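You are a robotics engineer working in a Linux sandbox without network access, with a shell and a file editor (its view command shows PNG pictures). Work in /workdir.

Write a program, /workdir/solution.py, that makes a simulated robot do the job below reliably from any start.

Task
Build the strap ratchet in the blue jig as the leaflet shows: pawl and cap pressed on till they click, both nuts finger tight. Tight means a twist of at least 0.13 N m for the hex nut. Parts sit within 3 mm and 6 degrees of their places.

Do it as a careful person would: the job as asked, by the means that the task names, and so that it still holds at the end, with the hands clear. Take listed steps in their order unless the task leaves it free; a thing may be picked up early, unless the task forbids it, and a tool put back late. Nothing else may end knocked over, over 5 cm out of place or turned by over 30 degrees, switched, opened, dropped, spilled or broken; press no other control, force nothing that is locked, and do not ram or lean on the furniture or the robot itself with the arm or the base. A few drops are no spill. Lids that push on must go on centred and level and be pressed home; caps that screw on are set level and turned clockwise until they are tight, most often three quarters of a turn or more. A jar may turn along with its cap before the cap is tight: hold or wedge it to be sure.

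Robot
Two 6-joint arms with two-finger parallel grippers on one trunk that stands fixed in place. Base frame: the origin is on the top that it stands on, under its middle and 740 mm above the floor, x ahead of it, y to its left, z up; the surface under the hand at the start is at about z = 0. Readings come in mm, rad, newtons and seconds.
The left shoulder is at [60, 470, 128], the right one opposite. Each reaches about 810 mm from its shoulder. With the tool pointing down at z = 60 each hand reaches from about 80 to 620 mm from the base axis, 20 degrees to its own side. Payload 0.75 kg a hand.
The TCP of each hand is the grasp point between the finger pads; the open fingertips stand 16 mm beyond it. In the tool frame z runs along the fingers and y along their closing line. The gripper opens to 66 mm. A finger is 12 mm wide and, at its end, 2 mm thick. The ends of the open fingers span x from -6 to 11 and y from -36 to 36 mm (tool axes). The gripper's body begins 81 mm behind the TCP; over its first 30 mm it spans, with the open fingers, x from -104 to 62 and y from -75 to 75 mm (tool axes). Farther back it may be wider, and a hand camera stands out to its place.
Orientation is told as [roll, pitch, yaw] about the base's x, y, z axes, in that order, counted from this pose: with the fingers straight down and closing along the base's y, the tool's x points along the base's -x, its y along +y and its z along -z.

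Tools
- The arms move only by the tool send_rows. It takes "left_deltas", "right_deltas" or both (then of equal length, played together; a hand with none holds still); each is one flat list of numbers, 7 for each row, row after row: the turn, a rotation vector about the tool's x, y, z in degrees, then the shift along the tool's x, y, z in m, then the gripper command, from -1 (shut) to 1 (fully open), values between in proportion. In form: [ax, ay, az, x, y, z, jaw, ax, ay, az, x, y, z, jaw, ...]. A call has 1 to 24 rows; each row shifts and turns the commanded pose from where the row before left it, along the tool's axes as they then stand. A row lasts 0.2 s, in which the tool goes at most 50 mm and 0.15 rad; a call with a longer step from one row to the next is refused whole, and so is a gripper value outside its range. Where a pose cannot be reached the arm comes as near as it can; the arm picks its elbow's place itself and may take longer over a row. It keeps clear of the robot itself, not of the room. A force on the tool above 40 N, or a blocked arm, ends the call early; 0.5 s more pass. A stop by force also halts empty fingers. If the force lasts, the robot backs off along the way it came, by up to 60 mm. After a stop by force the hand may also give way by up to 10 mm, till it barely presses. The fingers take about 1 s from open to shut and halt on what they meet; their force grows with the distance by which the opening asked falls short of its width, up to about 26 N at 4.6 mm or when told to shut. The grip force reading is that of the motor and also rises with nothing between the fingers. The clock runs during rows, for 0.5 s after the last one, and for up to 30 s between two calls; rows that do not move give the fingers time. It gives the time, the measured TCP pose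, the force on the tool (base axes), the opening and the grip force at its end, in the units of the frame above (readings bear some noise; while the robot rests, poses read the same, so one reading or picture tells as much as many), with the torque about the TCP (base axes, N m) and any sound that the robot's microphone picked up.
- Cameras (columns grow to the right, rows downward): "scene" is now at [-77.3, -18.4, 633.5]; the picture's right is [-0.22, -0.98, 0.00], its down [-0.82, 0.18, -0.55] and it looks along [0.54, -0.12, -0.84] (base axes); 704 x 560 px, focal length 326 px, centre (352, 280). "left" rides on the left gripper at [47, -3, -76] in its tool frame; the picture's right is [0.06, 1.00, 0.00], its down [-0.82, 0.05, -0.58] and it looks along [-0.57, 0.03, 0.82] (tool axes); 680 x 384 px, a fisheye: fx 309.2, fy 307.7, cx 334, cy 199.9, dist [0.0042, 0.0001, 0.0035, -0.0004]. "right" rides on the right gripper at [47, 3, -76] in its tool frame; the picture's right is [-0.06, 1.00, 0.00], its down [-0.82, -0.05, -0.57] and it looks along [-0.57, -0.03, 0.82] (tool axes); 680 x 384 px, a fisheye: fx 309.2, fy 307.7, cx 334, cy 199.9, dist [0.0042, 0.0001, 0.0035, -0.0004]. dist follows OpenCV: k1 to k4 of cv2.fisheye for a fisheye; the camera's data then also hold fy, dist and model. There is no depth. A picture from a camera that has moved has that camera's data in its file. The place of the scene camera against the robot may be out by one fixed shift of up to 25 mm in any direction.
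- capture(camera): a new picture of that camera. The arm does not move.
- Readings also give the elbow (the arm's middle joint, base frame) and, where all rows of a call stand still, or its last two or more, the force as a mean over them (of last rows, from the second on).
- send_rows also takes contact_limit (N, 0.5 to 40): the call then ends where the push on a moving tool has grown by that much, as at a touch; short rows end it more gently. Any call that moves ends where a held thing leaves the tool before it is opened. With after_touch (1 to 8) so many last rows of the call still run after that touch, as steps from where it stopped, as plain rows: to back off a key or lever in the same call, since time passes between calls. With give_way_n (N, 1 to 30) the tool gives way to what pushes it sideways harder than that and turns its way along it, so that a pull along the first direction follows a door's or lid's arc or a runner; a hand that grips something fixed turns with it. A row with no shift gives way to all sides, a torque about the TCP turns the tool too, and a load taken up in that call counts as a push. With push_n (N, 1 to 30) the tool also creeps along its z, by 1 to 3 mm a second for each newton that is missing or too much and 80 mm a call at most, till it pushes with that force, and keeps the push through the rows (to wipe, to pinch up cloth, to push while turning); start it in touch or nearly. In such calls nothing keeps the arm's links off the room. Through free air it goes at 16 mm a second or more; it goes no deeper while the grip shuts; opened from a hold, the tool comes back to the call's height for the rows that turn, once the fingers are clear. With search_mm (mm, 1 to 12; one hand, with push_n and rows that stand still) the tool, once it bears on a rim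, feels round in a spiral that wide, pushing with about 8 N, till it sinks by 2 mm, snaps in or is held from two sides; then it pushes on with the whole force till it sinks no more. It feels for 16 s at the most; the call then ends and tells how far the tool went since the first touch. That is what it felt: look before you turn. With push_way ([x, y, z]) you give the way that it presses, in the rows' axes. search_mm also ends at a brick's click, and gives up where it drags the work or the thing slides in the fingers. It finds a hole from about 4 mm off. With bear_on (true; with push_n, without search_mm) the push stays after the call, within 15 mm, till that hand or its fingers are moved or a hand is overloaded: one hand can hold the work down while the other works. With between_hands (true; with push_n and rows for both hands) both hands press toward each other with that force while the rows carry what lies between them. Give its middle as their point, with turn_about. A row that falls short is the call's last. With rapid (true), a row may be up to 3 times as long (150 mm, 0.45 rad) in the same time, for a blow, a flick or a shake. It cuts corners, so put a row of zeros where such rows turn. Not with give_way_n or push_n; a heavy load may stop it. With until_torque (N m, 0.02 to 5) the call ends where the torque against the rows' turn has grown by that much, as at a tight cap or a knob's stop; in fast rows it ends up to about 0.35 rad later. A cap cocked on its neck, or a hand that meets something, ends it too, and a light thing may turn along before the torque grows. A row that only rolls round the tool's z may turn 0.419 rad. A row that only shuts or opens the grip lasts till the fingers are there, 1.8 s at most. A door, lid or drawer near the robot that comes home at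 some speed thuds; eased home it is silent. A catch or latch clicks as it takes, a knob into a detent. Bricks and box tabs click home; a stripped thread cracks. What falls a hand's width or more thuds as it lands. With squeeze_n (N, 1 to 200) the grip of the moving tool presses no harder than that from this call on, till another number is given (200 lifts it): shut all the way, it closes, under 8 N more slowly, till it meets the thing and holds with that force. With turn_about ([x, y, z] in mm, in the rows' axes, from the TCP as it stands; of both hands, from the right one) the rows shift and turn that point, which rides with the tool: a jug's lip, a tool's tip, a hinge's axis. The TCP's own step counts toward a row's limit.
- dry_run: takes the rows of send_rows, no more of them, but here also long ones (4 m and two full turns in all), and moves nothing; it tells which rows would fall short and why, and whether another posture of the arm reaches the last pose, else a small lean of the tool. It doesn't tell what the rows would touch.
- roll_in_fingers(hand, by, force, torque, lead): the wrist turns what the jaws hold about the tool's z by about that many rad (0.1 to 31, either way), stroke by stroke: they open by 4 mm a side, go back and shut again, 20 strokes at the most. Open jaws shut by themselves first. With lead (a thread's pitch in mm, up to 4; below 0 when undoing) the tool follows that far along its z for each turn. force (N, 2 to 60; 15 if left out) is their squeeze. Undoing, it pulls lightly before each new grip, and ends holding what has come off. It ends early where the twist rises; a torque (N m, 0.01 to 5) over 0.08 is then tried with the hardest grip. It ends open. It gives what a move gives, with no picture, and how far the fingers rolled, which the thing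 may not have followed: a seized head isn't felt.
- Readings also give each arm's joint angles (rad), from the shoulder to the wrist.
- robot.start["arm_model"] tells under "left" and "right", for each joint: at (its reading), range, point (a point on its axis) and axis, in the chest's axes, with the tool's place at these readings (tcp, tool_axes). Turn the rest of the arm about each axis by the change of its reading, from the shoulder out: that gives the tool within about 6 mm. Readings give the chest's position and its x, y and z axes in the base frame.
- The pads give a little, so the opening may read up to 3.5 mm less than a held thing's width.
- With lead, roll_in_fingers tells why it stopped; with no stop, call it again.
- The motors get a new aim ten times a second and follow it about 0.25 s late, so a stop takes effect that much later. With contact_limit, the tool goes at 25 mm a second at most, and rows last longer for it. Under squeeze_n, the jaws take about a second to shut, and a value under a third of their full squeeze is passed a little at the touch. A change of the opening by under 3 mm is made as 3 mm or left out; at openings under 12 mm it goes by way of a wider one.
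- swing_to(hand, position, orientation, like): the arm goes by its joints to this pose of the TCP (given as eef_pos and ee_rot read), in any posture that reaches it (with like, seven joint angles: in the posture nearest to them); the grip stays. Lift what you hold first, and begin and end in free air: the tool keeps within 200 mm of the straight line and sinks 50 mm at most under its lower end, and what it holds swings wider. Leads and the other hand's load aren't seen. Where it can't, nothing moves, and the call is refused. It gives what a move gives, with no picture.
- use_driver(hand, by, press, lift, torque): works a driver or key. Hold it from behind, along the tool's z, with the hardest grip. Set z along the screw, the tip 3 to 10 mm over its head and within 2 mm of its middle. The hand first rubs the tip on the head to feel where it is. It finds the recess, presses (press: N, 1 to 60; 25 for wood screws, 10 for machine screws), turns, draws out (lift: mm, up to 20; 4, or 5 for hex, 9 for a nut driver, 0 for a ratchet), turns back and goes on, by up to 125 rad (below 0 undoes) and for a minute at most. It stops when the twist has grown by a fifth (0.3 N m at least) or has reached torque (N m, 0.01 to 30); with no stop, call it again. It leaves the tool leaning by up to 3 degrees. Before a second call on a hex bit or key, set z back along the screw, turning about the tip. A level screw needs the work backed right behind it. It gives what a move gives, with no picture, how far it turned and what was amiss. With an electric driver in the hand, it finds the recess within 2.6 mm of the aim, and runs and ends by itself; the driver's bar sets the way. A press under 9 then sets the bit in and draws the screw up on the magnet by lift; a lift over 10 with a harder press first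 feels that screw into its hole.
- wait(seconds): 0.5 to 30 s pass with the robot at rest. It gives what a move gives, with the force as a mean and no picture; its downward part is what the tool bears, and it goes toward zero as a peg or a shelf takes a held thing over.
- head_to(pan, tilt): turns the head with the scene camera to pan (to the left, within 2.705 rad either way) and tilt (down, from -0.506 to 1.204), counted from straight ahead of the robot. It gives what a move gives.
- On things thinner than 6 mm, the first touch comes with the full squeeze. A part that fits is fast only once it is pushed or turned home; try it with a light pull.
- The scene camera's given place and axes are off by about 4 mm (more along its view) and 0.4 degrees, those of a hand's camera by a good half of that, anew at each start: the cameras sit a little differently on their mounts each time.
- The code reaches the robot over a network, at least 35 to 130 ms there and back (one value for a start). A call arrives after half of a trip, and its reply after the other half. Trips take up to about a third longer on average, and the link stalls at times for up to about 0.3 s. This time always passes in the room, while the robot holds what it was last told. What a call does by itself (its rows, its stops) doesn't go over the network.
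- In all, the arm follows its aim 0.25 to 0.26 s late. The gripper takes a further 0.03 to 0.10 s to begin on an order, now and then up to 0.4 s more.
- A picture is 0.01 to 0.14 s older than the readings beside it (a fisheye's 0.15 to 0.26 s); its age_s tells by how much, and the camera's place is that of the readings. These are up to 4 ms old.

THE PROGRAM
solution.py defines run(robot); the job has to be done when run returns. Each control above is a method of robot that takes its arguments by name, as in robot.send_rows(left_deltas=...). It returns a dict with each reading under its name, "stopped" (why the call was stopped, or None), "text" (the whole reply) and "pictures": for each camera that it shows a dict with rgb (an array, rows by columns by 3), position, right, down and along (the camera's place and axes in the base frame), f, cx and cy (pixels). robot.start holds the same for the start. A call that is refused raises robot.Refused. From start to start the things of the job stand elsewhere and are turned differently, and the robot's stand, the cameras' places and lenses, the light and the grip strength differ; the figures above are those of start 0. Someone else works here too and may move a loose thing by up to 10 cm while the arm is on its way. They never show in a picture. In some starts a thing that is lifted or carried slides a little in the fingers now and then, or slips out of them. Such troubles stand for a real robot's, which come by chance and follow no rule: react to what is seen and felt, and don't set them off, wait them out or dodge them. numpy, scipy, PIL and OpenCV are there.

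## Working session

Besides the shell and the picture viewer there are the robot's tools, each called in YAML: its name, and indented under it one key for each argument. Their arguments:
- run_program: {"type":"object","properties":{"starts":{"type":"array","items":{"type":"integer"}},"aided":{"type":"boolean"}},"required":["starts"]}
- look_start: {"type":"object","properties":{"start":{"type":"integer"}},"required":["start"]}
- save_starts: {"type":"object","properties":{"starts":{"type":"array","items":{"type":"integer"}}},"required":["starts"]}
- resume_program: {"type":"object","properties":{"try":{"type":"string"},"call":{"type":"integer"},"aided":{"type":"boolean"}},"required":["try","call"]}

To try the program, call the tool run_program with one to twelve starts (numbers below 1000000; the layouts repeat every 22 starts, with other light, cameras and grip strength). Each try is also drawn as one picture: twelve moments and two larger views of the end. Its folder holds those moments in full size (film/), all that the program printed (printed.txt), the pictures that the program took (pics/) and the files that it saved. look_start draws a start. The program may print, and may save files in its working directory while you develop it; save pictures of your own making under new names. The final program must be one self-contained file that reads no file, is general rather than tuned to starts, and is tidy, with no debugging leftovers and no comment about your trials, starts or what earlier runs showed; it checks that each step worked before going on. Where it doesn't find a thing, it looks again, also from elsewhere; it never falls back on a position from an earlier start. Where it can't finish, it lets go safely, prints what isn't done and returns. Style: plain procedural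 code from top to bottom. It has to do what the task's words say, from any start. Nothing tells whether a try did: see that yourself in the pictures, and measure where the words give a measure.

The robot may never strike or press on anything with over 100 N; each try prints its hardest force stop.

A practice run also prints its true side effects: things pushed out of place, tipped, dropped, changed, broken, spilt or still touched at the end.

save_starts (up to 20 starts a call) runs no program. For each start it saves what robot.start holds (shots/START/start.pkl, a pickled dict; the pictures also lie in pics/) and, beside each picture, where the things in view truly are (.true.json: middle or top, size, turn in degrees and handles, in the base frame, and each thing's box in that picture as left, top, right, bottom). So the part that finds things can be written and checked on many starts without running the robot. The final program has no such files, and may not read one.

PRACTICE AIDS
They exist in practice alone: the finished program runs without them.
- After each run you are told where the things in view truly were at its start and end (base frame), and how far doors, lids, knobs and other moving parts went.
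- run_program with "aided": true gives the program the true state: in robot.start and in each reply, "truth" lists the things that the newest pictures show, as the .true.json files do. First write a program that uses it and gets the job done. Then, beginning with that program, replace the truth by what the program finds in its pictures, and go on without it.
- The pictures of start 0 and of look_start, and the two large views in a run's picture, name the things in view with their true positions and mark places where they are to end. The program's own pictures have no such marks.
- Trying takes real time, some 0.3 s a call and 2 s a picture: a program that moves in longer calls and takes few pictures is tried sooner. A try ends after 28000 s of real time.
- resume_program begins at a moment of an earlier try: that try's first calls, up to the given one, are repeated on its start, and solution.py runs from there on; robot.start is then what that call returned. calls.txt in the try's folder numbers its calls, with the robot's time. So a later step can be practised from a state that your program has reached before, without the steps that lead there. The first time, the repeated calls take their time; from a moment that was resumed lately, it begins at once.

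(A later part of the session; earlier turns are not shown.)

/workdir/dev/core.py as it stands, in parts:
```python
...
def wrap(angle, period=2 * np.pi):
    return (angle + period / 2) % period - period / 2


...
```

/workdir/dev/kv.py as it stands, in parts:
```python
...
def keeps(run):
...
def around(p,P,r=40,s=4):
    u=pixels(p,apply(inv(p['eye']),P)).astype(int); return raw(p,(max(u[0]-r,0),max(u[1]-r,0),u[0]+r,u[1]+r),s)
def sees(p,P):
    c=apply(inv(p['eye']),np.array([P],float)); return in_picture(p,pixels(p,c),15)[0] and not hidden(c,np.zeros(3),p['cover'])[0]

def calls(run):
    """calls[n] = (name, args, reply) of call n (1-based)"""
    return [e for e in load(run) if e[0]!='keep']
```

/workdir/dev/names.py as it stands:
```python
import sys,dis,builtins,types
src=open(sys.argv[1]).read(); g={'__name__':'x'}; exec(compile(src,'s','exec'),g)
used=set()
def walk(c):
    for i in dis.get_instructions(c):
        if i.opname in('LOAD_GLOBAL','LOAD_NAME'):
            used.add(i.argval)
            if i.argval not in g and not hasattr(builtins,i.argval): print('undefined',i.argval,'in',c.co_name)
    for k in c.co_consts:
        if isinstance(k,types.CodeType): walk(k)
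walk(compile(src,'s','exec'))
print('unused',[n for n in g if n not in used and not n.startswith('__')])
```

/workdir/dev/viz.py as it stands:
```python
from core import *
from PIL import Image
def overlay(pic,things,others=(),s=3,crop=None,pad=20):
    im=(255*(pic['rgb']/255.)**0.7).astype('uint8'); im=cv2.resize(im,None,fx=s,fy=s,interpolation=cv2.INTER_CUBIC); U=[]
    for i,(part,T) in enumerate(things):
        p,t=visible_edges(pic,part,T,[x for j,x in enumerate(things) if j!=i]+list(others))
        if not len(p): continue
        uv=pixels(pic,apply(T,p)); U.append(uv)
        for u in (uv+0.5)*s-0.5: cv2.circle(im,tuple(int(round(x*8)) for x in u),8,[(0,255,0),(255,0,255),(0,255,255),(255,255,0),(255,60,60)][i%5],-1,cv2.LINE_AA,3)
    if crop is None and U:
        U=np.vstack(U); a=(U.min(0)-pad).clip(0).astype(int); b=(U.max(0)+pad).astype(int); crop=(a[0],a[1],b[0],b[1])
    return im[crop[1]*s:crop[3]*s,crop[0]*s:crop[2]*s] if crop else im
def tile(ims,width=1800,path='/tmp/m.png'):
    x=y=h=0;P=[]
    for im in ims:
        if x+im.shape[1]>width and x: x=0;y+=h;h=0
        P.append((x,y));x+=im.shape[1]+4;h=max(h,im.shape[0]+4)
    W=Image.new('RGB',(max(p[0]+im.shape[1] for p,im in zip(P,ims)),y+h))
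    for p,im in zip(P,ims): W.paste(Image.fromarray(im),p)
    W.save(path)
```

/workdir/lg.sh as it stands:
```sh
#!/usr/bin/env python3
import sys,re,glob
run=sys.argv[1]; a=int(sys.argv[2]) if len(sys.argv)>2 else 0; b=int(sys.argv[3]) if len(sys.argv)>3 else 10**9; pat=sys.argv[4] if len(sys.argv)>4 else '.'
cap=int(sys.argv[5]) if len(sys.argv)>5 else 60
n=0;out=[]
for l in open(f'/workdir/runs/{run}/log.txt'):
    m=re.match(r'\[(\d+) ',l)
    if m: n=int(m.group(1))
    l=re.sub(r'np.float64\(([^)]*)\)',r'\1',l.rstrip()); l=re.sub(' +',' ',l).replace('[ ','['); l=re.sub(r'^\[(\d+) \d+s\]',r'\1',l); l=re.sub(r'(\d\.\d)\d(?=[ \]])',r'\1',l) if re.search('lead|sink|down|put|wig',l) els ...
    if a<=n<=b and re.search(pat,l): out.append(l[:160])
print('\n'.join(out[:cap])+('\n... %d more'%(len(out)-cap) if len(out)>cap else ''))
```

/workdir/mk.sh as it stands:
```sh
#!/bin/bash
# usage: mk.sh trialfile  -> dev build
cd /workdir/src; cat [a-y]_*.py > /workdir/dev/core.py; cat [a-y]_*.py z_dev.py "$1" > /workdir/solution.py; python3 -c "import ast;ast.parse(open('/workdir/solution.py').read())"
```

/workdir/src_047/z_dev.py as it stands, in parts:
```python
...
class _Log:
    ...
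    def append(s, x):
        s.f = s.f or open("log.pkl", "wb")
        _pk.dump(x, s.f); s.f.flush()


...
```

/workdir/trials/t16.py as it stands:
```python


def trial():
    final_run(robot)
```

resume_program:
  try: "047_start21"
  call: 278
  aided: true

```text
start 21: the program ran to its end; ended at 638 s after 87 calls; force stops 0; side effects: none; picture: runs/051_start21/film.png
truly, at the start (base frame, mm): slotted spool middle [268.0, -78.0, 49.0], turned 161.0 degrees; lower handle arm middle [443.0, 325.0, 67.0], turned -97.0 degrees; toothed wheel middle [350.0, -140.0, 23.0], turned -90.0 degrees; lower frame plate middle [368.0, 329.0, 59.0], turned -97.0 degrees; spacer sleeve middle [446.0, 56.0, 27.0], turned 88.0 degrees; handle grip middle [630.0, -300.0, 35.0], turned 53.0 degrees; upper frame plate middle [294.0, 338.0, 28.0], turned -97.0 degrees; toothed wheel middle [350.0, -240.0, 23.0], turned -90.0 degrees; upper handle arm middle [220.0, 353.0, 23.0], turned -97.0 degrees; locking pawl middle [187.0, -244.0, 7.0], turned -168.0 degrees; spool cap middle [176.0, -361.0, 7.0], turned -48.0 degrees; hex nut middle [503.0, -1.0, 6.0], turned -146.0 degrees; hex nut middle [249.0, 25.0, 6.0], turned 57.0 degrees; ratchet parts board middle [350.0, -200.0, 14.0], turned -90.0 degrees; plate rest middle [334.0, 336.0, 11.0], turned -97.0 degrees; leaflet middle [650.0, 189.0, 133.0], turned -87.0 degrees
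truly, at the end (base frame, mm): slotted spool middle [350.0, 100.0, 65.0], turned 92.0 degrees; lower handle arm middle [351.0, 46.0, 72.0], turned -90.0 degrees; toothed wheel middle [350.0, -140.0, 23.0], turned -90.0 degrees; lower frame plate middle [350.0, 147.0, 72.0], turned -90.0 degrees; spacer sleeve middle [446.0, 56.0, 27.0], turned 88.0 degrees; handle grip middle [352.0, -14.0, 65.0], turned -122.0 degrees; upper frame plate middle [294.0, 338.0, 28.0], turned -97.0 degrees; toothed wheel middle [351.0, 101.0, 32.0], turned -90.0 degrees; upper handle arm middle [220.0, 353.0, 23.0], turned -97.0 degrees; locking pawl middle [187.0, -244.0, 7.0], turned -168.0 degrees; spool cap middle [176.0, -361.0, 7.0], turned -48.0 degrees; hex nut middle [503.0, -1.0, 6.0], turned -146.0 degrees; hex nut middle [249.0, 25.0, 6.0], turned 57.0 degrees; ratchet parts board middle [350.0, -200.0, 14.0], turned -90.0 degrees; plate rest middle [334.0, 336.0, 11.0], turned -97.0 degrees; leaflet middle [650.0, 189.0, 133.0], turned -87.0 degrees
0.15  0.25  0.29  1.72]
[365 638s]    paint 0.797164667393675
[365 638s] checkpoint built5
[365 638s] end wall 180 cpu 31 rss 299
```

resume_program:
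  try: "047_start37"
  call: 266
  aided: true

```text
start 37: the program ran to its end; ended at 580 s after 46 calls; force stops 0; side effects: none; picture: runs/052_start37/film.png
truly, at the start (base frame, mm): slotted spool middle [60.0, -293.0, 49.0], turned -33.0 degrees; lower handle arm middle [366.0, 273.0, 67.0], turned -89.0 degrees; toothed wheel middle [292.0, -335.0, 23.0], turned -80.0 degrees; lower frame plate middle [291.0, 266.0, 59.0], turned -89.0 degrees; spacer sleeve middle [396.0, -32.0, 27.0], turned -131.0 degrees; handle grip middle [93.0, -137.0, 35.0], turned -28.0 degrees; upper frame plate middle [216.0, 265.0, 28.0], turned -89.0 degrees; toothed wheel middle [310.0, -433.0, 23.0], turned -80.0 degrees; upper handle arm middle [141.0, 269.0, 23.0], turned -89.0 degrees; locking pawl middle [413.0, -254.0, 5.0], turned -13.0 degrees; spool cap middle [131.0, -18.0, 7.0], turned 161.0 degrees; hex nut middle [271.0, -238.0, 6.0], turned 129.0 degrees; hex nut middle [22.0, -174.0, 6.0], turned -160.0 degrees; leaflet middle [569.0, 45.0, 133.0], turned -89.0 degrees; plate rest middle [256.0, 269.0, 11.0], turned -89.0 degrees; ratchet parts board middle [303.0, -394.0, 14.0], turned -80.0 degrees
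truly, at the end (base frame, mm): slotted spool middle [300.0, -50.0, 65.0], turned -89.0 degrees; lower handle arm middle [300.0, -105.0, 72.0], turned -90.0 degrees; toothed wheel middle [300.0, -51.0, 32.0], turned -89.0 degrees; lower frame plate middle [301.0, -4.0, 72.0], turned -90.0 degrees; spacer sleeve middle [396.0, -32.0, 27.0], turned -131.0 degrees; handle grip middle [93.0, -137.0, 35.0], turned -28.0 degrees; upper frame plate middle [216.0, 265.0, 28.0], turned -89.0 degrees; toothed wheel middle [310.0, -433.0, 23.0], turned -80.0 degrees; upper handle arm middle [141.0, 269.0, 23.0], turned -89.0 degrees; locking pawl middle [413.0, -254.0, 5.0], turned -13.0 degrees; spool cap middle [131.0, -18.0, 7.0], turned 161.0 degrees; hex nut middle [271.0, -238.0, 6.0], turned 129.0 degrees; hex nut middle [22.0, -174.0, 6.0], turned -160.0 degrees; leaflet middle [569.0, 45.0, 133.0], turned -89.0 degrees; ratchet parts board middle [303.0, -394.0, 14.0], turned -80.0 degrees; plate rest middle [256.0, 269.0, 11.0], turned -89.0 degrees
.45 -0.09 -0.09 -0.12]
[312 580s]    paint 0.38478747203579416
[312 580s] checkpoint built4
[312 580s] end wall 83 cpu 15 rss 181
```

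```bash
cd /workdir
./mk.sh /workdir/trials/t16.py && python3 dev/names.py solution.py; rm -rf src_053; cp -r src src_053
```

```text
unused ['_os', 'restore']
```

run_program:
  starts: [51,52,53,54,55,56,57,58,59,60,61,62]

```text
start 51: the program ran to its end; ended at 1224 s after 735 calls; force stops 0; side effects: none; picture: runs/053_start51/film.png
truly, at the start (base frame, mm): slotted spool middle [379.0, -348.0, 49.0], turned -51.0 degrees; lower handle arm middle [436.0, 339.0, 67.0], turned -96.0 degrees; toothed wheel middle [350.0, -140.0, 23.0], turned -90.0 degrees; lower frame plate middle [361.0, 342.0, 59.0], turned -96.0 degrees; spacer sleeve middle [292.0, -216.0, 36.0], turned 14.0 degrees; handle grip middle [541.0, -184.0, 35.0], turned -110.0 degrees; upper frame plate middle [286.0, 350.0, 28.0], turned -96.0 degrees; toothed wheel middle [350.0, -240.0, 23.0], turned -90.0 degrees; upper handle arm middle [212.0, 364.0, 23.0], turned -96.0 degrees; locking pawl middle [266.0, 115.0, 7.0], turned -139.0 degrees; spool cap middle [246.0, 18.0, 7.0], turned 1.0 degrees; hex nut middle [271.0, -32.0, 6.0], turned 115.0 degrees; hex nut middle [146.0, -206.0, 6.0], turned 70.0 degrees; ratchet parts board middle [350.0, -200.0, 14.0], turned -90.0 degrees; plate rest middle [326.0, 349.0, 11.0], turned -96.0 degrees; leaflet middle [617.0, 171.0, 133.0], turned -86.0 degrees
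truly, at the end (base frame, mm): slotted spool middle [350.0, 99.0, 65.0], turned 95.0 degrees; lower handle arm middle [350.0, 44.0, 72.0], turned -90.0 degrees; toothed wheel middle [350.0, 99.0, 32.0], turned 90.0 degrees; lower frame plate middle [350.0, 146.0, 72.0], turned -91.0 degrees; spacer sleeve middle [352.0, 199.0, 65.0], turned 128.0 degrees; handle grip middle [349.0, -16.0, 65.0], turned -72.0 degrees; upper frame plate middle [351.0, 146.0, 99.0], turned -92.0 degrees; toothed wheel middle [349.0, 99.0, 98.0], turned -90.0 degrees; upper handle arm middle [349.0, 44.0, 102.0], turned -91.0 degrees; locking pawl middle [352.0, 143.0, 103.0], turned -92.0 degrees; spool cap middle [350.0, 99.0, 112.0], turned 55.0 degrees; hex nut middle [352.0, 199.0, 102.0], turned -149.0 degrees; hex nut middle [349.0, -16.0, 110.0], turned 16.0 degrees; plate rest middle [326.0, 349.0, 11.0], turned -96.0 degrees
ction 0.03 [0.   0.31 0.41] w 18.3
[729 1211s] checkpoint built13
The ratchet is built.
[735 1224s] end wall 1765 cpu 102 rss 246

start 52: the program ran to its end; ended at 902 s after 361 calls; force stops 0; side effects: none; picture: runs/053_start52/film.png
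truly, at the start (base frame, mm): slotted spool middle [249.0, -157.0, 49.0], turned -173.0 degrees; lower handle arm middle [400.0, 207.0, 67.0], turned -94.0 degrees; toothed wheel middle [374.0, -372.0, 23.0], turned -79.0 degrees; lower frame plate middle [325.0, 207.0, 59.0], turned -94.0 degrees; spacer sleeve middle [220.0, -86.0, 27.0], turned -81.0 degrees; handle grip middle [445.0, -569.0, 14.0], turned 14.0 degrees; upper frame plate middle [250.0, 213.0, 28.0], turned -94.0 degrees; toothed wheel middle [393.0, -470.0, 23.0], turned -79.0 degrees; upper handle arm middle [176.0, 224.0, 23.0], turned -94.0 degrees; locking pawl middle [42.0, -273.0, 7.0], turned -12.0 degrees; spool cap middle [458.0, -145.0, 7.0], turned 40.0 degrees; hex nut middle [472.0, -73.0, 6.0], turned -64.0 degrees; hex nut middle [247.0, -341.0, 11.0], turned -133.0 degrees; ratchet parts board middle [385.0, -431.0, 14.0], turned -79.0 degrees; plate rest middle [290.0, 213.0, 11.0], turned -94.0 degrees; leaflet middle [632.0, -63.0, 133.0], turned -87.0 degrees
truly, at the end (base frame, mm): slotted spool middle [350.0, -100.0, 65.0], turned -91.0 degrees; lower handle arm middle [350.0, -154.0, 72.0], turned -90.0 degrees; toothed wheel middle [409.0, -229.0, 9.0], turned -53.0 degrees; lower frame plate middle [325.0, 207.0, 59.0], turned -94.0 degrees; spacer sleeve middle [220.0, -86.0, 27.0], turned -81.0 degrees; handle grip middle [445.0, -569.0, 14.0], turned 14.0 degrees; upper frame plate middle [250.0, 213.0, 28.0], turned -94.0 degrees; toothed wheel middle [393.0, -470.0, 23.0], turned -79.0 degrees; upper handle arm middle [176.0, 224.0, 23.0], turned -94.0 degrees; locking pawl middle [42.0, -273.0, 7.0], turned -12.0 degrees; spool cap middle [458.0, -145.0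, 7.0], turned 40.0 degrees; hex nut middle [472.0, -73.0, 6.0], turned -64.0 degrees; hex nut middle [247.0, -341.0, 11.0], turned -133.0 degrees; ratchet parts board middle [385.0, -431.0, 14.0], turned -79.0 degrees
ame plate, grip, sleeve, upper frame plate, wheel, upper handle arm, cap, pawl, nut, nut.
[361 902s] end wall 971 cpu 177 rss 213

start 53: the program ran to its end; ended at 1209 s after 688 calls; force stops 0; side effects: none; picture: runs/053_start53/film.png
truly, at the start (base frame, mm): slotted spool middle [539.0, -345.0, 49.0], turned -111.0 degrees; lower handle arm middle [422.0, 292.0, 67.0], turned -70.0 degrees; toothed wheel middle [350.0, -240.0, 23.0], turned -90.0 degrees; lower frame plate middle [353.0, 262.0, 59.0], turned -70.0 degrees; spacer sleeve middle [453.0, -141.0, 27.0], turned -99.0 degrees; handle grip middle [117.0, -341.0, 35.0], turned -94.0 degrees; upper frame plate middle [282.0, 237.0, 28.0], turned -70.0 degrees; toothed wheel middle [350.0, -340.0, 23.0], turned -90.0 degrees; upper handle arm middle [210.0, 216.0, 23.0], turned -70.0 degrees; locking pawl middle [231.0, -39.0, 7.0], turned -32.0 degrees; spool cap middle [226.0, -467.0, 7.0], turned -59.0 degrees; hex nut middle [114.0, -172.0, 6.0], turned 70.0 degrees; hex nut middle [179.0, 74.0, 6.0], turned -93.0 degrees; plate rest middle [319.0, 253.0, 11.0], turned -70.0 degrees; ratchet parts board middle [350.0, -300.0, 14.0], turned -90.0 degrees; leaflet middle [627.0, -16.0, 133.0], turned -86.0 degrees
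truly, at the end (base frame, mm): slotted spool middle [350.0, 0.0, 65.0], turned -84.0 degrees; lower handle arm middle [350.0, -56.0, 72.0], turned -90.0 degrees; lower frame plate middle [350.0, 46.0, 72.0], turned -91.0 degrees; spacer sleeve middle [352.0, 100.0, 65.0], turned -85.0 degrees; handle grip middle [349.0, -116.0, 65.0], turned -76.0 degrees; upper frame plate middle [350.0, 46.0, 99.0], turned -92.0 degrees; toothed wheel middle [349.0, -1.0, 98.0], turned -87.0 degrees; upper handle arm middle [349.0, -55.0, 102.0], turned -91.0 degrees; locking pawl middle [352.0, 43.0, 103.0], turned -91.0 degrees; spool cap middle [350.0, 0.0, 112.0], turned -145.0 degrees; hex nut middle [349.0, -116.0, 110.0], turned 2.0 degrees; hex nut middle [351.0, 99.0, 102.0], turned -88.0 degrees; ratchet parts board middle [350.0, -300.0, 14.0], turned -90.0 degrees; plate rest middle [319.0, 253.0, 11.0], turned -70.0 degrees
n 0.06 [0.   0.15 0.31 0.37] w 18.2
[682 1195s] checkpoint built13
The ratchet is built.
[688 1209s] end wall 1699 cpu 96 rss 219

start 54: the program ran to its end; ended at 1521 s after 817 calls; force stops 1, the hardest at 43 N; side effects: none; picture: runs/053_start54/film.png
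truly, at the start (base frame, mm): slotted spool middle [149.0, -45.0, 49.0], turned 53.0 degrees; lower handle arm middle [361.0, 281.0, 67.0], turned -76.0 degrees; toothed wheel middle [300.0, -290.0, 23.0], turned -90.0 degrees; lower frame plate middle [289.0, 258.0, 59.0], turned -76.0 degrees; spacer sleeve middle [122.0, -348.0, 27.0], turned 5.0 degrees; handle grip middle [367.0, -191.0, 14.0], turned 2.0 degrees; upper frame plate middle [217.0, 240.0, 28.0], turned -76.0 degrees; toothed wheel middle [300.0, -390.0, 23.0], turned -90.0 degrees; upper handle arm middle [142.0, 228.0, 23.0], turned -76.0 degrees; locking pawl middle [346.0, -517.0, 7.0], turned -118.0 degrees; spool cap middle [545.0, -395.0, 7.0], turned -24.0 degrees; hex nut middle [430.0, -81.0, 6.0], turned 160.0 degrees; hex nut middle [135.0, -136.0, 6.0], turned 29.0 degrees; plate rest middle [255.0, 252.0, 11.0], turned -76.0 degrees; ratchet parts board middle [300.0, -350.0, 14.0], turned -90.0 degrees; leaflet middle [591.0, -139.0, 133.0], turned -96.0 degrees
truly, at the end (base frame, mm): slotted spool middle [299.0, -50.0, 65.0], turned 91.0 degrees; lower handle arm middle [299.0, -105.0, 72.0], turned -90.0 degrees; toothed wheel middle [299.0, -50.0, 98.0], turned -91.0 degrees; lower frame plate middle [300.0, -4.0, 72.0], turned -91.0 degrees; spacer sleeve middle [302.0, 50.0, 65.0], turned 152.0 degrees; handle grip middle [300.0, -165.0, 65.0], turned -4.0 degrees; upper frame plate middle [300.0, -3.0, 99.0], turned -91.0 degrees; toothed wheel middle [299.0, -50.0, 32.0], turned -88.0 degrees; upper handle arm middle [300.0, -105.0, 102.0], turned -89.0 degrees; locking pawl middle [302.0, -6.0, 103.0], turned -92.0 degrees; spool cap middle [299.0, -50.0, 112.0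], turned -100.0 degrees; hex nut middle [301.0, 49.0, 102.0], turned -164.0 degrees; hex nut middle [300.0, -165.0, 110.0], turned 1.0 degrees; ratchet parts board middle [300.0, -350.0, 14.0], turned -90.0 degrees; plate rest middle [255.0, 252.0, 11.0], turned -76.0 degrees
ction 0.02 [0.   0.3  0.36] w 18.2
[810 1506s] checkpoint built13
The ratchet is built.
[817 1521s] end wall 2010 cpu 170 rss 290

start 55: the program ran to its end; ended at 1147 s after 679 calls; force stops 0; side effects: none; picture: runs/053_start55/film.png
truly, at the start (base frame, mm): slotted spool middle [96.0, -335.0, 49.0], turned -24.0 degrees; lower handle arm middle [423.0, 243.0, 67.0], turned -98.0 degrees; toothed wheel middle [350.0, -240.0, 23.0], turned -90.0 degrees; lower frame plate middle [348.0, 248.0, 59.0], turned -98.0 degrees; spacer sleeve middle [474.0, -124.0, 27.0], turned -12.0 degrees; handle grip middle [462.0, -45.0, 35.0], turned -13.0 degrees; upper frame plate middle [273.0, 258.0, 28.0], turned -98.0 degrees; toothed wheel middle [350.0, -340.0, 23.0], turned -90.0 degrees; upper handle arm middle [200.0, 274.0, 23.0], turned -98.0 degrees; locking pawl middle [581.0, -283.0, 7.0], turned 178.0 degrees; spool cap middle [231.0, -458.0, 7.0], turned -127.0 degrees; hex nut middle [89.0, -131.0, 6.0], turned 4.0 degrees; hex nut middle [369.0, -470.0, 6.0], turned 159.0 degrees; ratchet parts board middle [350.0, -300.0, 14.0], turned -90.0 degrees; plate rest middle [313.0, 255.0, 11.0], turned -98.0 degrees; leaflet middle [646.0, 54.0, 133.0], turned -96.0 degrees
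truly, at the end (base frame, mm): slotted spool middle [349.0, 0.0, 65.0], turned 90.0 degrees; lower handle arm middle [350.0, -56.0, 72.0], turned -89.0 degrees; toothed wheel middle [349.0, -1.0, 32.0], turned -89.0 degrees; lower frame plate middle [350.0, 46.0, 72.0], turned -91.0 degrees; spacer sleeve middle [352.0, 99.0, 65.0], turned 13.0 degrees; handle grip middle [351.0, -115.0, 65.0], turned -7.0 degrees; upper frame plate middle [351.0, 46.0, 99.0], turned -92.0 degrees; toothed wheel middle [349.0, 0.0, 98.0], turned -92.0 degrees; upper handle arm middle [350.0, -55.0, 102.0], turned -89.0 degrees; locking pawl middle [353.0, 43.0, 103.0], turned -89.0 degrees; spool cap middle [349.0, 0.0, 112.0], turned 143.0 degrees; hex nut middle [351.0, -116.0, 110.0], turned -60.0 degrees; hex nut middle [351.0, 99.0, 103.0], turned -92.0 degrees; ratchet parts board middle [350.0, -300.0, 14.0], turned -90.0 degrees; plate rest middle [313.0, 255.0, 11.0], turned -98.0 degrees
riction 0.0 [0.   0.42 0.52] w 18.2
[673 1134s] checkpoint built13
The ratchet is built.
[679 1147s] end wall 1641 cpu 93 rss 209

start 56: the program ran to its end; ended at 1155 s after 674 calls; force stops 0; side effects: none; picture: runs/053_start56/film.png
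truly, at the start (base frame, mm): slotted spool middle [212.0, -46.0, 49.0], turned 50.0 degrees; lower handle arm middle [463.0, 367.0, 67.0], turned -69.0 degrees; toothed wheel middle [336.0, -195.0, 23.0], turned -92.0 degrees; lower frame plate middle [395.0, 335.0, 59.0], turned -69.0 degrees; spacer sleeve middle [473.0, -15.0, 27.0], turned -24.0 degrees; handle grip middle [535.0, -407.0, 35.0], turned -33.0 degrees; upper frame plate middle [325.0, 309.0, 28.0], turned -69.0 degrees; toothed wheel middle [333.0, -295.0, 23.0], turned -92.0 degrees; upper handle arm middle [253.0, 287.0, 23.0], turned -69.0 degrees; locking pawl middle [502.0, -132.0, 7.0], turned -131.0 degrees; spool cap middle [114.0, -114.0, 7.0], turned -165.0 degrees; hex nut middle [319.0, -446.0, 6.0], turned 70.0 degrees; hex nut middle [464.0, -78.0, 6.0], turned -20.0 degrees; plate rest middle [361.0, 326.0, 11.0], turned -69.0 degrees; ratchet parts board middle [334.0, -255.0, 14.0], turned -92.0 degrees; leaflet middle [659.0, 93.0, 133.0], turned -89.0 degrees
truly, at the end (base frame, mm): slotted spool middle [349.0, 50.0, 65.0], turned 94.0 degrees; lower handle arm middle [349.0, -6.0, 72.0], turned -90.0 degrees; toothed wheel middle [350.0, 49.0, 32.0], turned -90.0 degrees; lower frame plate middle [350.0, 96.0, 72.0], turned -91.0 degrees; spacer sleeve middle [352.0, 150.0, 65.0], turned -24.0 degrees; handle grip middle [349.0, -65.0, 65.0], turned 30.0 degrees; upper frame plate middle [351.0, 96.0, 99.0], turned -92.0 degrees; toothed wheel middle [349.0, 50.0, 98.0], turned -91.0 degrees; upper handle arm middle [349.0, -6.0, 102.0], turned -90.0 degrees; locking pawl middle [352.0, 94.0, 103.0], turned -92.0 degrees; spool cap middle [349.0, 50.0, 112.0], turned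 -126.0 degrees; hex nut middle [349.0, -66.0, 110.0], turned 75.0 degrees; hex nut middle [351.0, 149.0, 103.0], turned 27.0 degrees; plate rest middle [361.0, 326.0, 11.0], turned -69.0 degrees; ratchet parts board middle [334.0, -255.0, 14.0], turned -92.0 degrees
iction 0.01 [0.   0.34 0.44] w 18.1
[668 1142s] checkpoint built13
The ratchet is built.
[674 1155s] end wall 1705 cpu 86 rss 210

start 57: the program ran to its end; ended at 1266 s after 723 calls; force stops 0; side effects: none; picture: runs/053_start57/film.png
truly, at the start (base frame, mm): slotted spool middle [152.0, -15.0, 49.0], turned -168.0 degrees; lower handle arm middle [464.0, 324.0, 67.0], turned -85.0 degrees; toothed wheel middle [357.0, -159.0, 23.0], turned -83.0 degrees; lower frame plate middle [389.0, 313.0, 59.0], turned -85.0 degrees; handle grip middle [125.0, -200.0, 35.0], turned 48.0 degrees; upper frame plate middle [315.0, 307.0, 28.0], turned -85.0 degrees; toothed wheel middle [369.0, -259.0, 23.0], turned -83.0 degrees; upper handle arm middle [239.0, 306.0, 23.0], turned -85.0 degrees; locking pawl middle [244.0, 4.0, 7.0], turned -50.0 degrees; spool cap middle [120.0, -345.0, 7.0], turned 20.0 degrees; hex nut middle [554.0, -212.0, 6.0], turned 48.0 degrees; hex nut middle [466.0, 27.0, 6.0], turned -159.0 degrees; plate rest middle [354.0, 313.0, 11.0], turned -85.0 degrees; ratchet parts board middle [364.0, -219.0, 14.0], turned -83.0 degrees; leaflet middle [627.0, 72.0, 133.0], turned -89.0 degrees
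truly, at the end (base frame, mm): slotted spool middle [349.0, 50.0, 65.0], turned -87.0 degrees; lower handle arm middle [350.0, -6.0, 72.0], turned -90.0 degrees; toothed wheel middle [349.0, 49.0, 32.0], turned -90.0 degrees; lower frame plate middle [350.0, 96.0, 72.0], turned -91.0 degrees; spacer sleeve middle [351.0, 149.0, 65.0], turned -112.0 degrees; handle grip middle [350.0, -65.0, 65.0], turned 60.0 degrees; upper frame plate middle [350.0, 96.0, 99.0], turned -92.0 degrees; toothed wheel middle [349.0, 50.0, 98.0], turned -91.0 degrees; upper handle arm middle [350.0, -5.0, 102.0], turned -90.0 degrees; locking pawl middle [352.0, 93.0, 103.0], turned -91.0 degrees; spool cap middle [349.0, 50.0, 112.0], turned -128.0 degrees; hex nut middle [350.0, -66.0, 110.0], turned 76.0 degrees; hex nut middle [351.0, 149.0, 102.0], turned 152.0 degrees; plate rest middle [354.0, 313.0, 11.0], turned -85.0 degrees; ratchet parts board middle [364.0, -219.0, 14.0], turned -83.0 degrees
ction 0.07 [0.   0.38 0.42] w 18.4
[717 1253s] checkpoint built13
The ratchet is built.
[723 1266s] end wall 1817 cpu 115 rss 247

start 58: the program ran to its end; ended at 1151 s after 669 calls; force stops 0; side effects: none; picture: runs/053_start58/film.png
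truly, at the start (base frame, mm): slotted spool middle [135.0, -36.0, 49.0], turned -56.0 degrees; lower handle arm middle [479.0, 387.0, 67.0], turned -85.0 degrees; toothed wheel middle [350.0, -140.0, 23.0], turned -90.0 degrees; lower frame plate middle [405.0, 374.0, 59.0], turned -85.0 degrees; spacer sleeve middle [222.0, 158.0, 27.0], turned 67.0 degrees; handle grip middle [531.0, -120.0, 35.0], turned -53.0 degrees; upper frame plate middle [330.0, 367.0, 28.0], turned -85.0 degrees; toothed wheel middle [350.0, -240.0, 23.0], turned -90.0 degrees; upper handle arm middle [255.0, 366.0, 23.0], turned -85.0 degrees; locking pawl middle [236.0, -33.0, 7.0], turned -128.0 degrees; spool cap middle [606.0, -225.0, 7.0], turned -169.0 degrees; hex nut middle [206.0, 80.0, 6.0], turned 121.0 degrees; hex nut middle [280.0, -338.0, 6.0], turned -48.0 degrees; ratchet parts board middle [350.0, -200.0, 14.0], turned -90.0 degrees; plate rest middle [370.0, 374.0, 11.0], turned -85.0 degrees; leaflet middle [666.0, 199.0, 133.0], turned -90.0 degrees
truly, at the end (base frame, mm): slotted spool middle [349.0, 100.0, 65.0], turned -91.0 degrees; lower handle arm middle [349.0, 45.0, 72.0], turned -90.0 degrees; toothed wheel middle [349.0, 99.0, 32.0], turned -90.0 degrees; lower frame plate middle [350.0, 146.0, 72.0], turned -91.0 degrees; spacer sleeve middle [352.0, 199.0, 65.0], turned 123.0 degrees; handle grip middle [349.0, -14.0, 65.0], turned -50.0 degrees; upper frame plate middle [350.0, 147.0, 100.0], turned -92.0 degrees; toothed wheel middle [349.0, 99.0, 99.0], turned -92.0 degrees; upper handle arm middle [349.0, 45.0, 103.0], turned -90.0 degrees; locking pawl middle [352.0, 144.0, 103.0], turned -92.0 degrees; spool cap middle [349.0, 100.0, 112.0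], turned -148.0 degrees; hex nut middle [351.0, 199.0, 103.0], turned -148.0 degrees; hex nut middle [349.0, -15.0, 110.0], turned -44.0 degrees; plate rest middle [370.0, 374.0, 11.0], turned -85.0 degrees
ction -0.03 [0.   0.45 0.52] w 18.2
[663 1138s] checkpoint built13
The ratchet is built.
[669 1151s] end wall 1751 cpu 92 rss 219

start 59: the program ran to its end; ended at 1418 s after 841 calls; force stops 0; side effects: none; picture: runs/053_start59/film.png
truly, at the start (base frame, mm): slotted spool middle [60.0, -293.0, 49.0], turned -33.0 degrees; lower handle arm middle [366.0, 273.0, 67.0], turned -89.0 degrees; toothed wheel middle [292.0, -335.0, 23.0], turned -80.0 degrees; lower frame plate middle [292.0, 266.0, 59.0], turned -89.0 degrees; spacer sleeve middle [396.0, -33.0, 27.0], turned -131.0 degrees; handle grip middle [93.0, -137.0, 35.0], turned -28.0 degrees; upper frame plate middle [217.0, 265.0, 28.0], turned -89.0 degrees; toothed wheel middle [310.0, -433.0, 23.0], turned -80.0 degrees; upper handle arm middle [141.0, 269.0, 23.0], turned -89.0 degrees; locking pawl middle [413.0, -254.0, 5.0], turned -13.0 degrees; spool cap middle [131.0, -18.0, 7.0], turned 161.0 degrees; hex nut middle [271.0, -239.0, 6.0], turned 129.0 degrees; hex nut middle [22.0, -174.0, 6.0], turned -160.0 degrees; leaflet middle [569.0, 45.0, 133.0], turned -89.0 degrees; plate rest middle [256.0, 269.0, 11.0], turned -89.0 degrees; ratchet parts board middle [302.0, -394.0, 14.0], turned -80.0 degrees
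truly, at the end (base frame, mm): slotted spool middle [300.0, -50.0, 65.0], turned -90.0 degrees; lower handle arm middle [300.0, -106.0, 72.0], turned -90.0 degrees; toothed wheel middle [300.0, -51.0, 32.0], turned -90.0 degrees; lower frame plate middle [300.0, -4.0, 72.0], turned -91.0 degrees; spacer sleeve middle [302.0, 50.0, 65.0], turned -155.0 degrees; handle grip middle [301.0, -166.0, 65.0], turned -40.0 degrees; upper frame plate middle [300.0, -3.0, 99.0], turned -91.0 degrees; toothed wheel middle [299.0, -50.0, 98.0], turned -91.0 degrees; upper handle arm middle [300.0, -105.0, 102.0], turned -90.0 degrees; locking pawl middle [302.0, -6.0, 103.0], turned -90.0 degrees; spool cap middle [300.0, -50.0, 112.0], turned 143.0 degrees; hex nut middle [300.0, -166.0, 110.0], turned 60.0 degrees; hex nut middle [301.0, 49.0, 102.0], turned -164.0 degrees; ratchet parts board middle [302.0, -394.0, 14.0], turned -80.0 degrees; plate rest middle [256.0, 269.0, 11.0], turned -89.0 degrees
ction 0.05 [0.   0.35 0.47] w 18.7
[834 1404s] checkpoint built13
The ratchet is built.
[841 1418s] end wall 2025 cpu 118 rss 211

start 60: the program ran to its end; ended at 1252 s after 705 calls; force stops 0; side effects: none; picture: runs/053_start60/film.png
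truly, at the start (base frame, mm): slotted spool middle [84.0, -282.0, 49.0], turned 69.0 degrees; lower handle arm middle [292.0, 292.0, 67.0], turned -68.0 degrees; toothed wheel middle [300.0, -290.0, 23.0], turned -90.0 degrees; lower frame plate middle [225.0, 259.0, 59.0], turned -68.0 degrees; spacer sleeve middle [212.0, -386.0, 36.0], turned 51.0 degrees; handle grip middle [145.0, -123.0, 35.0], turned -150.0 degrees; upper frame plate middle [155.0, 232.0, 28.0], turned -68.0 degrees; toothed wheel middle [300.0, -390.0, 23.0], turned -90.0 degrees; upper handle arm middle [83.0, 209.0, 23.0], turned -68.0 degrees; locking pawl middle [473.0, -397.0, 7.0], turned -109.0 degrees; spool cap middle [433.0, -158.0, 7.0], turned -106.0 degrees; hex nut middle [192.0, -23.0, 6.0], turned 27.0 degrees; hex nut middle [345.0, -215.0, 6.0], turned 180.0 degrees; ratchet parts board middle [300.0, -350.0, 14.0], turned -90.0 degrees; leaflet middle [599.0, -141.0, 133.0], turned -89.0 degrees; plate rest middle [191.0, 249.0, 11.0], turned -68.0 degrees
truly, at the end (base frame, mm): slotted spool middle [300.0, -50.0, 65.0], turned 90.0 degrees; lower handle arm middle [301.0, -105.0, 72.0], turned -89.0 degrees; lower frame plate middle [300.0, -3.0, 72.0], turned -91.0 degrees; spacer sleeve middle [301.0, 50.0, 65.0], turned -130.0 degrees; handle grip middle [301.0, -165.0, 65.0], turned -138.0 degrees; upper frame plate middle [300.0, -3.0, 99.0], turned -91.0 degrees; toothed wheel middle [299.0, -50.0, 98.0], turned -91.0 degrees; upper handle arm middle [301.0, -105.0, 102.0], turned -89.0 degrees; locking pawl middle [302.0, -6.0, 103.0], turned -90.0 degrees; spool cap middle [300.0, -50.0, 112.0], turned -87.0 degrees; hex nut middle [301.0, -165.0,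 110.0], turned 2.0 degrees; hex nut middle [301.0, 49.0, 102.0], turned 135.0 degrees; ratchet parts board middle [300.0, -350.0, 14.0], turned -90.0 degrees; plate rest middle [191.0, 249.0, 11.0], turned -68.0 degrees
 0.06 [0.   0.23 0.31 0.42] w 18.4
[698 1237s] checkpoint built13
The ratchet is built.
[705 1252s] end wall 1775 cpu 100 rss 210

start 61: the program ran to its end; ended at 1307 s after 777 calls; force stops 0; side effects: none; picture: runs/053_start61/film.png
truly, at the start (base frame, mm): slotted spool middle [438.0, -43.0, 49.0], turned -127.0 degrees; lower handle arm middle [404.0, 322.0, 67.0], turned -81.0 degrees; toothed wheel middle [350.0, -240.0, 23.0], turned -90.0 degrees; lower frame plate middle [331.0, 306.0, 59.0], turned -81.0 degrees; spacer sleeve middle [260.0, 35.0, 27.0], turned 105.0 degrees; handle grip middle [177.0, -396.0, 35.0], turned -3.0 degrees; upper frame plate middle [257.0, 295.0, 28.0], turned -81.0 degrees; toothed wheel middle [350.0, -340.0, 23.0], turned -90.0 degrees; upper handle arm middle [182.0, 289.0, 23.0], turned -81.0 degrees; locking pawl middle [563.0, -358.0, 7.0], turned 120.0 degrees; spool cap middle [176.0, -323.0, 7.0], turned -126.0 degrees; hex nut middle [265.0, -264.0, 15.0], turned -56.0 degrees; hex nut middle [451.0, 8.0, 6.0], turned 116.0 degrees; ratchet parts board middle [350.0, -300.0, 14.0], turned -90.0 degrees; plate rest middle [296.0, 304.0, 11.0], turned -81.0 degrees; leaflet middle [630.0, -64.0, 133.0], turned -90.0 degrees
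truly, at the end (base frame, mm): slotted spool middle [349.0, 0.0, 65.0], turned -89.0 degrees; lower handle arm middle [350.0, -55.0, 72.0], turned -89.0 degrees; toothed wheel middle [349.0, 0.0, 32.0], turned -88.0 degrees; lower frame plate middle [350.0, 46.0, 72.0], turned -91.0 degrees; spacer sleeve middle [351.0, 99.0, 65.0], turned 76.0 degrees; handle grip middle [350.0, -116.0, 65.0], turned 115.0 degrees; upper frame plate middle [350.0, 46.0, 99.0], turned -91.0 degrees; toothed wheel middle [349.0, -1.0, 98.0], turned -91.0 degrees; upper handle arm middle [350.0, -55.0, 103.0], turned -89.0 degrees; locking pawl middle [351.0, 43.0, 103.0], turned -92.0 degrees; spool cap middle [349.0, -1.0, 112.0], turned 92.0 degrees; hex nut middle [351.0, 99.0, 102.0], turned -30.0 degrees; hex nut middle [350.0, -115.0, 111.0], turned 180.0 degrees; plate rest middle [296.0, 304.0, 11.0], turned -81.0 degrees; ratchet parts board middle [350.0, -300.0, 14.0], turned -90.0 degrees
ction 0.02 [0.   0.37 0.48] w 18.2
[771 1294s] checkpoint built13
The ratchet is built.
[777 1307s] end wall 1906 cpu 101 rss 209

start 62: the program ran to its end; ended at 1413 s after 792 calls; force stops 1, the hardest at 40 N; side effects: none; picture: runs/053_start62/film.png
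truly, at the start (base frame, mm): slotted spool middle [248.0, -25.0, 49.0], turned 72.0 degrees; lower handle arm middle [348.0, 158.0, 67.0], turned -116.0 degrees; toothed wheel middle [332.0, -350.0, 23.0], turned -89.0 degrees; lower frame plate middle [278.0, 186.0, 59.0], turned -116.0 degrees; spacer sleeve middle [423.0, -418.0, 36.0], turned 48.0 degrees; handle grip middle [580.0, -516.0, 35.0], turned -19.0 degrees; upper frame plate middle [211.0, 219.0, 28.0], turned -116.0 degrees; toothed wheel middle [333.0, -450.0, 23.0], turned -89.0 degrees; upper handle arm middle [146.0, 257.0, 23.0], turned -116.0 degrees; locking pawl middle [472.0, -219.0, 7.0], turned 94.0 degrees; spool cap middle [222.0, -234.0, 7.0], turned -51.0 degrees; hex nut middle [502.0, -156.0, 6.0], turned 132.0 degrees; hex nut middle [207.0, -144.0, 6.0], turned 91.0 degrees; plate rest middle [248.0, 204.0, 11.0], turned -116.0 degrees; ratchet parts board middle [333.0, -410.0, 14.0], turned -89.0 degrees; leaflet middle [656.0, -145.0, 133.0], turned -93.0 degrees
truly, at the end (base frame, mm): slotted spool middle [350.0, -100.0, 65.0], turned 88.0 degrees; lower handle arm middle [350.0, -154.0, 72.0], turned -91.0 degrees; toothed wheel middle [350.0, -100.0, 32.0], turned -90.0 degrees; lower frame plate middle [350.0, -52.0, 72.0], turned -91.0 degrees; spacer sleeve middle [352.0, 1.0, 65.0], turned 105.0 degrees; handle grip middle [349.0, -214.0, 65.0], turned -9.0 degrees; upper frame plate middle [350.0, -52.0, 99.0], turned -91.0 degrees; toothed wheel middle [349.0, -99.0, 98.0], turned -90.0 degrees; upper handle arm middle [350.0, -155.0, 102.0], turned -91.0 degrees; locking pawl middle [352.0, -55.0, 103.0], turned -91.0 degrees; spool cap middle [350.0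, -100.0, 112.0], turned -20.0 degrees; hex nut middle [351.0, 0.0, 102.0], turned 136.0 degrees; hex nut middle [349.0, -214.0, 110.0], turned 60.0 degrees; ratchet parts board middle [333.0, -410.0, 14.0], turned -89.0 degrees
ction 0.05 [0.   0.45 0.51] w 18.2
[785 1398s] checkpoint built13
The ratchet is built.
[792 1413s] end wall 2028 cpu 128 rss 209
```

```bash
cd /workdir
cd dev; cat > t_y1.py <<'EOF'
from kv import *
import os,re
for d in sorted(glob.glob('/workdir/runs/04[67]_*')):
    run=os.path.basename(d); C=calls(run)
    cks=[int(m.group(1)) for m in re.finditer(r'\[(\d+) \d+s\] checkpoint built',open(d+'/log.txt').read())]
    if len(cks)<9: continue
    out=[];last=None; 
    for n,c in enumerate(C):
        for t in c[2].get('truth') or ():
            if t['name']=='slotted spool': last=t['yaw']
        if n in cks: out.append('%3.0f'%(np.degrees(wrap(np.radians(last+90),np.pi))))
    print('%-12s'%run,' '.join(out))
EOF
python3 t_y1.py; cd ..; ./lg.sh 053_start52 170 370 'TROUBLE|=====|put |closed|SLID|!!|seen|hint|sweep|Stopped' 16 | cut -c1-150; for r in 54 62; do ./lg.sh 053_start$r 0 999 'TROUBLE|!!|SLID|MISPL' 8 | cut -c1-130; done
```

```text
046_start12    0   1   1   1   1   1   2   1   1   1   2   2   2
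046_start13    0   0  -1  -1  -1  -1   0   0   0  -1  -1   0   1
046_start14    1   0   0   0   0   0   0   0   0   0   0   0   0
046_start16    0   0   0   0   1   0   0   1   1   1   1   1   1
046_start3    -1   0   0   0   0   0   0   0   0   0   0   0   1
046_start38    0   0   0   0   0   0   0   0   0   0   0   1   1
046_start41   -1   0   0   0   0   0   0  -1  -1
046_start9     0   0   0   0   0   0   0   0   0  -1   0
047_start11    0   0   1   1   1   0   0   0   0   0   0   1   2
047_start13    0   2   1   4   4   4   4   4   4   5   4   5   5
047_start17    1   1   2   2   2   3   2   3   3   1   2   2   2
047_start20    2   2   2   2   2   2   3   3   3   4   4   5   4
047_start3    -1  -1  -1   0   0   0   0   0   0   0   0  -1  -1
047_start50   -1   0  -1  -1  -1   0   0  -1  -1
047_start8    -1  -1  -1  -1  -1  -1  -1  -1  -1  -2  -2  -2  -5
047_start9     0   0   0   0   0   0   0   0   0
180 ===== lower handle arm stops 0 right from [161. 35. 46.] tilt 0 lean -0 turn 105 to [349. -103. 26.] [0.72 0.42 1.67 0. 1.05 0.47]
185 seen lower handle arm found 0.94 tilt 0 [0.42 1.65 0.58 0. 0. -0.23]
189 closed 10.9 short -2.8
210 put 0 [-0.8 0.4 4.2 6.6 0.3 0.7] pull [1.8 1.5 -2.8]
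218 put 1 [-0.9 0.3 -1.1 0.9 0.1 0.6 ] pull [-0.8 1. -0.4]
223 ===== wheel stops 0 right from [369. -372. 26.] tilt 0 lean -0 turn -13 to [349. -103. 30.] [0.91 0.7 1.29 0. 1.15 -0.42]
225 seen wheel found 0.97 tilt 0 [-3.32 0.03 -1.07 -0. 0. -0.09]
230 closed 46.0 short -2.0
 !! 233 send_rows stopped in row 13 (right hand): the held thing left the tool; the commanded pose is now the measured one []
233 TROUBLE the wheel slipped out of the fingers
248 sweep 3 unseen 0 missing ['wheel']
298 sweep 20 unseen 175 missing ['wheel']
301 hint wheel 0.76 [403.02 -228.75 13.16] near 0.00/0 0.54/0 0.53/0 0.55/0 0.54/0 0.17/0
351 sweep 20 unseen 173 missing ['wheel']
355 hint wheel 0.71 [406. -232.27 7.79] near 0.00/0 0.00/0 0.00/0 0.00/0 0.48/0 0.22/0
Stopped: not found: wheel. Not done: wheel, lower frame plate, grip, sleeve, upper frame plate, wheel, upper handle arm, cap, pawl, nut, nut.
 !! 358 send_rows stopped in row 2 (right hand): the force on the tool passed its limit at 43 N (the readings are from after the s
358 TROUBLE the right arm was stopped on its way
 !! 694 send_rows stopped in row 16 (right hand): the torque grew by the amount asked; the commanded pose is now the measured one 
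 !! 796 send_rows stopped in row 16 (left hand): the torque grew by the amount asked; the commanded pose is now the measured one [
 !! 388 send_rows stopped in row 8 (left hand): the force on the tool passed its limit at 40 N (the readings are from after the st
388 TROUBLE the left arm was stopped on its way
643 TROUBLE the nut is not on its stud
 !! 692 send_rows stopped in row 5 (right hand): the torque grew by the amount asked; the commanded pose is now the measured one [
 !! 771 send_rows stopped in row 16 (right hand): the torque grew by the amount asked; the commanded pose is now the measured one 
```

```bash
cd /workdir; ./lg.sh 053_start54 345 364 '.' 22 | cut -c1-140; echo; ./lg.sh 053_start62 372 392 '.' 24 | cut -c1-140; cd dev; cat > t_v3.py <<'EOF'
from kv import *
ims=[]
for p in keeps('053_start52'):
    if p['tag']=='hint' and p['n']>250: ims.append(around(p,np.array([409,-229,9.]),70,2))
for p in keeps('053_start52'):
    if p['tag']=='scan' and 233<p['n']<250 and sees(p,(409,-229,9)): ims.append(around(p,np.array([409,-229,9.]),46,3))
viz.tile(ims[:4],1200)
EOF
python3 t_v3.py
```

```text
349 seen grip found 0.99 tilt 90 [-0.04 -0.01 -0.77 0.19 0. 0. ]
350 down [3.2 0.1 5.7] lag -0.3
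351 down [1.8 -1.0 0.9] lag -0.1
352 down [-1.3 -0.1 -1.0] lag -1.2
353 down [-1.2 0.0 -0.9] lag -1.2
354 closed 26.3 short -1.0
356 held found 0.82 [0.36 -0.19 -1.08 -0.12 0.11 -0.47] w 26.3 rounds 0
 !! 358 send_rows stopped in row 2 (right hand): the force on the tool passed its limit at 43 N (the readings are from after the stop); the 
358 TROUBLE the right arm was stopped on its way

372 lead 11 [0.5 0.5 10.8 1.5 -1.2 -0.1] pull [-1. -3.9 11.6]
373 held found 0.96 [0.59 0.02 1.48 -0.16 -9.84 -0.2 ] w 36.2 rounds 1
374 held found 0.96 [0.01 0. -0.02 -0.01 -0.02 0.01] w 36.2 rounds 0
374 jig found 0.87 [-0.09 -0.68 0.67 0. 0. 0.25]
374 mate found 0.00 [0. 0. 0. 0. 0. 0.]
374 put 1 [-0.8 -0.1 17.4 1.4 8.5 0.0] pull [-1. -3.9 11.6]
376 held found 0.97 [0.15 0. 0.17 0.13 -1.31 -0.06] w 36.2 rounds 0
377 again [-0.02 -2.44 32.16 -2.1 3.83 -0.04] pull [-0.7 -3.1 12.4]
378 lead 26 [0.1 -0.2 26.8 -1.4 3.5 -0.0] pull [-0.9 -3.4 11.8]
379 lead 25 [-0.0 -0.4 25.5 -1.3 3.5 -0.0] pull [-1.3 -3.4 11.3]
380 lead 23 [-0.2 0.7 22.6 -1. 3.2 -0.1] pull [-0.6 -3.2 11.7]
381 lead 20 [-0.5 -0.1 20.4 -0.8 3.0 0.1] pull [-0.6 -2.7 11.4]
383 lead 13 [-0.4 -0.4 11.6 -0.8 2.5 0.1] pull [-1.5 -2.8 16.9]
384 held found 0.93 [0.28 0. 0.47 0.12 -4.02 0.06] w 36.2 rounds 0
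385 held found 0.93 [0.02 -0. -0.02 -0.01 -0.19 0.01] w 36.2 rounds 0
385 jig found 0.89 [0.83 -0.68 0.56 0. 0. 0.24]
385 mate found 0.00 [0. 0. 0. -0. 0. 0.]
385 put 2 [-0.4 -0.0 14.7 -0.7 6.7 0.1] pull [-1.5 -2.8 16.9]
387 held found 0.96 [0.62 0.02 1.36 -0.1 -10.65 0.17] w 36.2 rounds 1
 !! 388 send_rows stopped in row 8 (left hand): the force on the tool passed its limit at 40 N (the readings are from after the stop); the c
388 TROUBLE the left arm was stopped on its way
```

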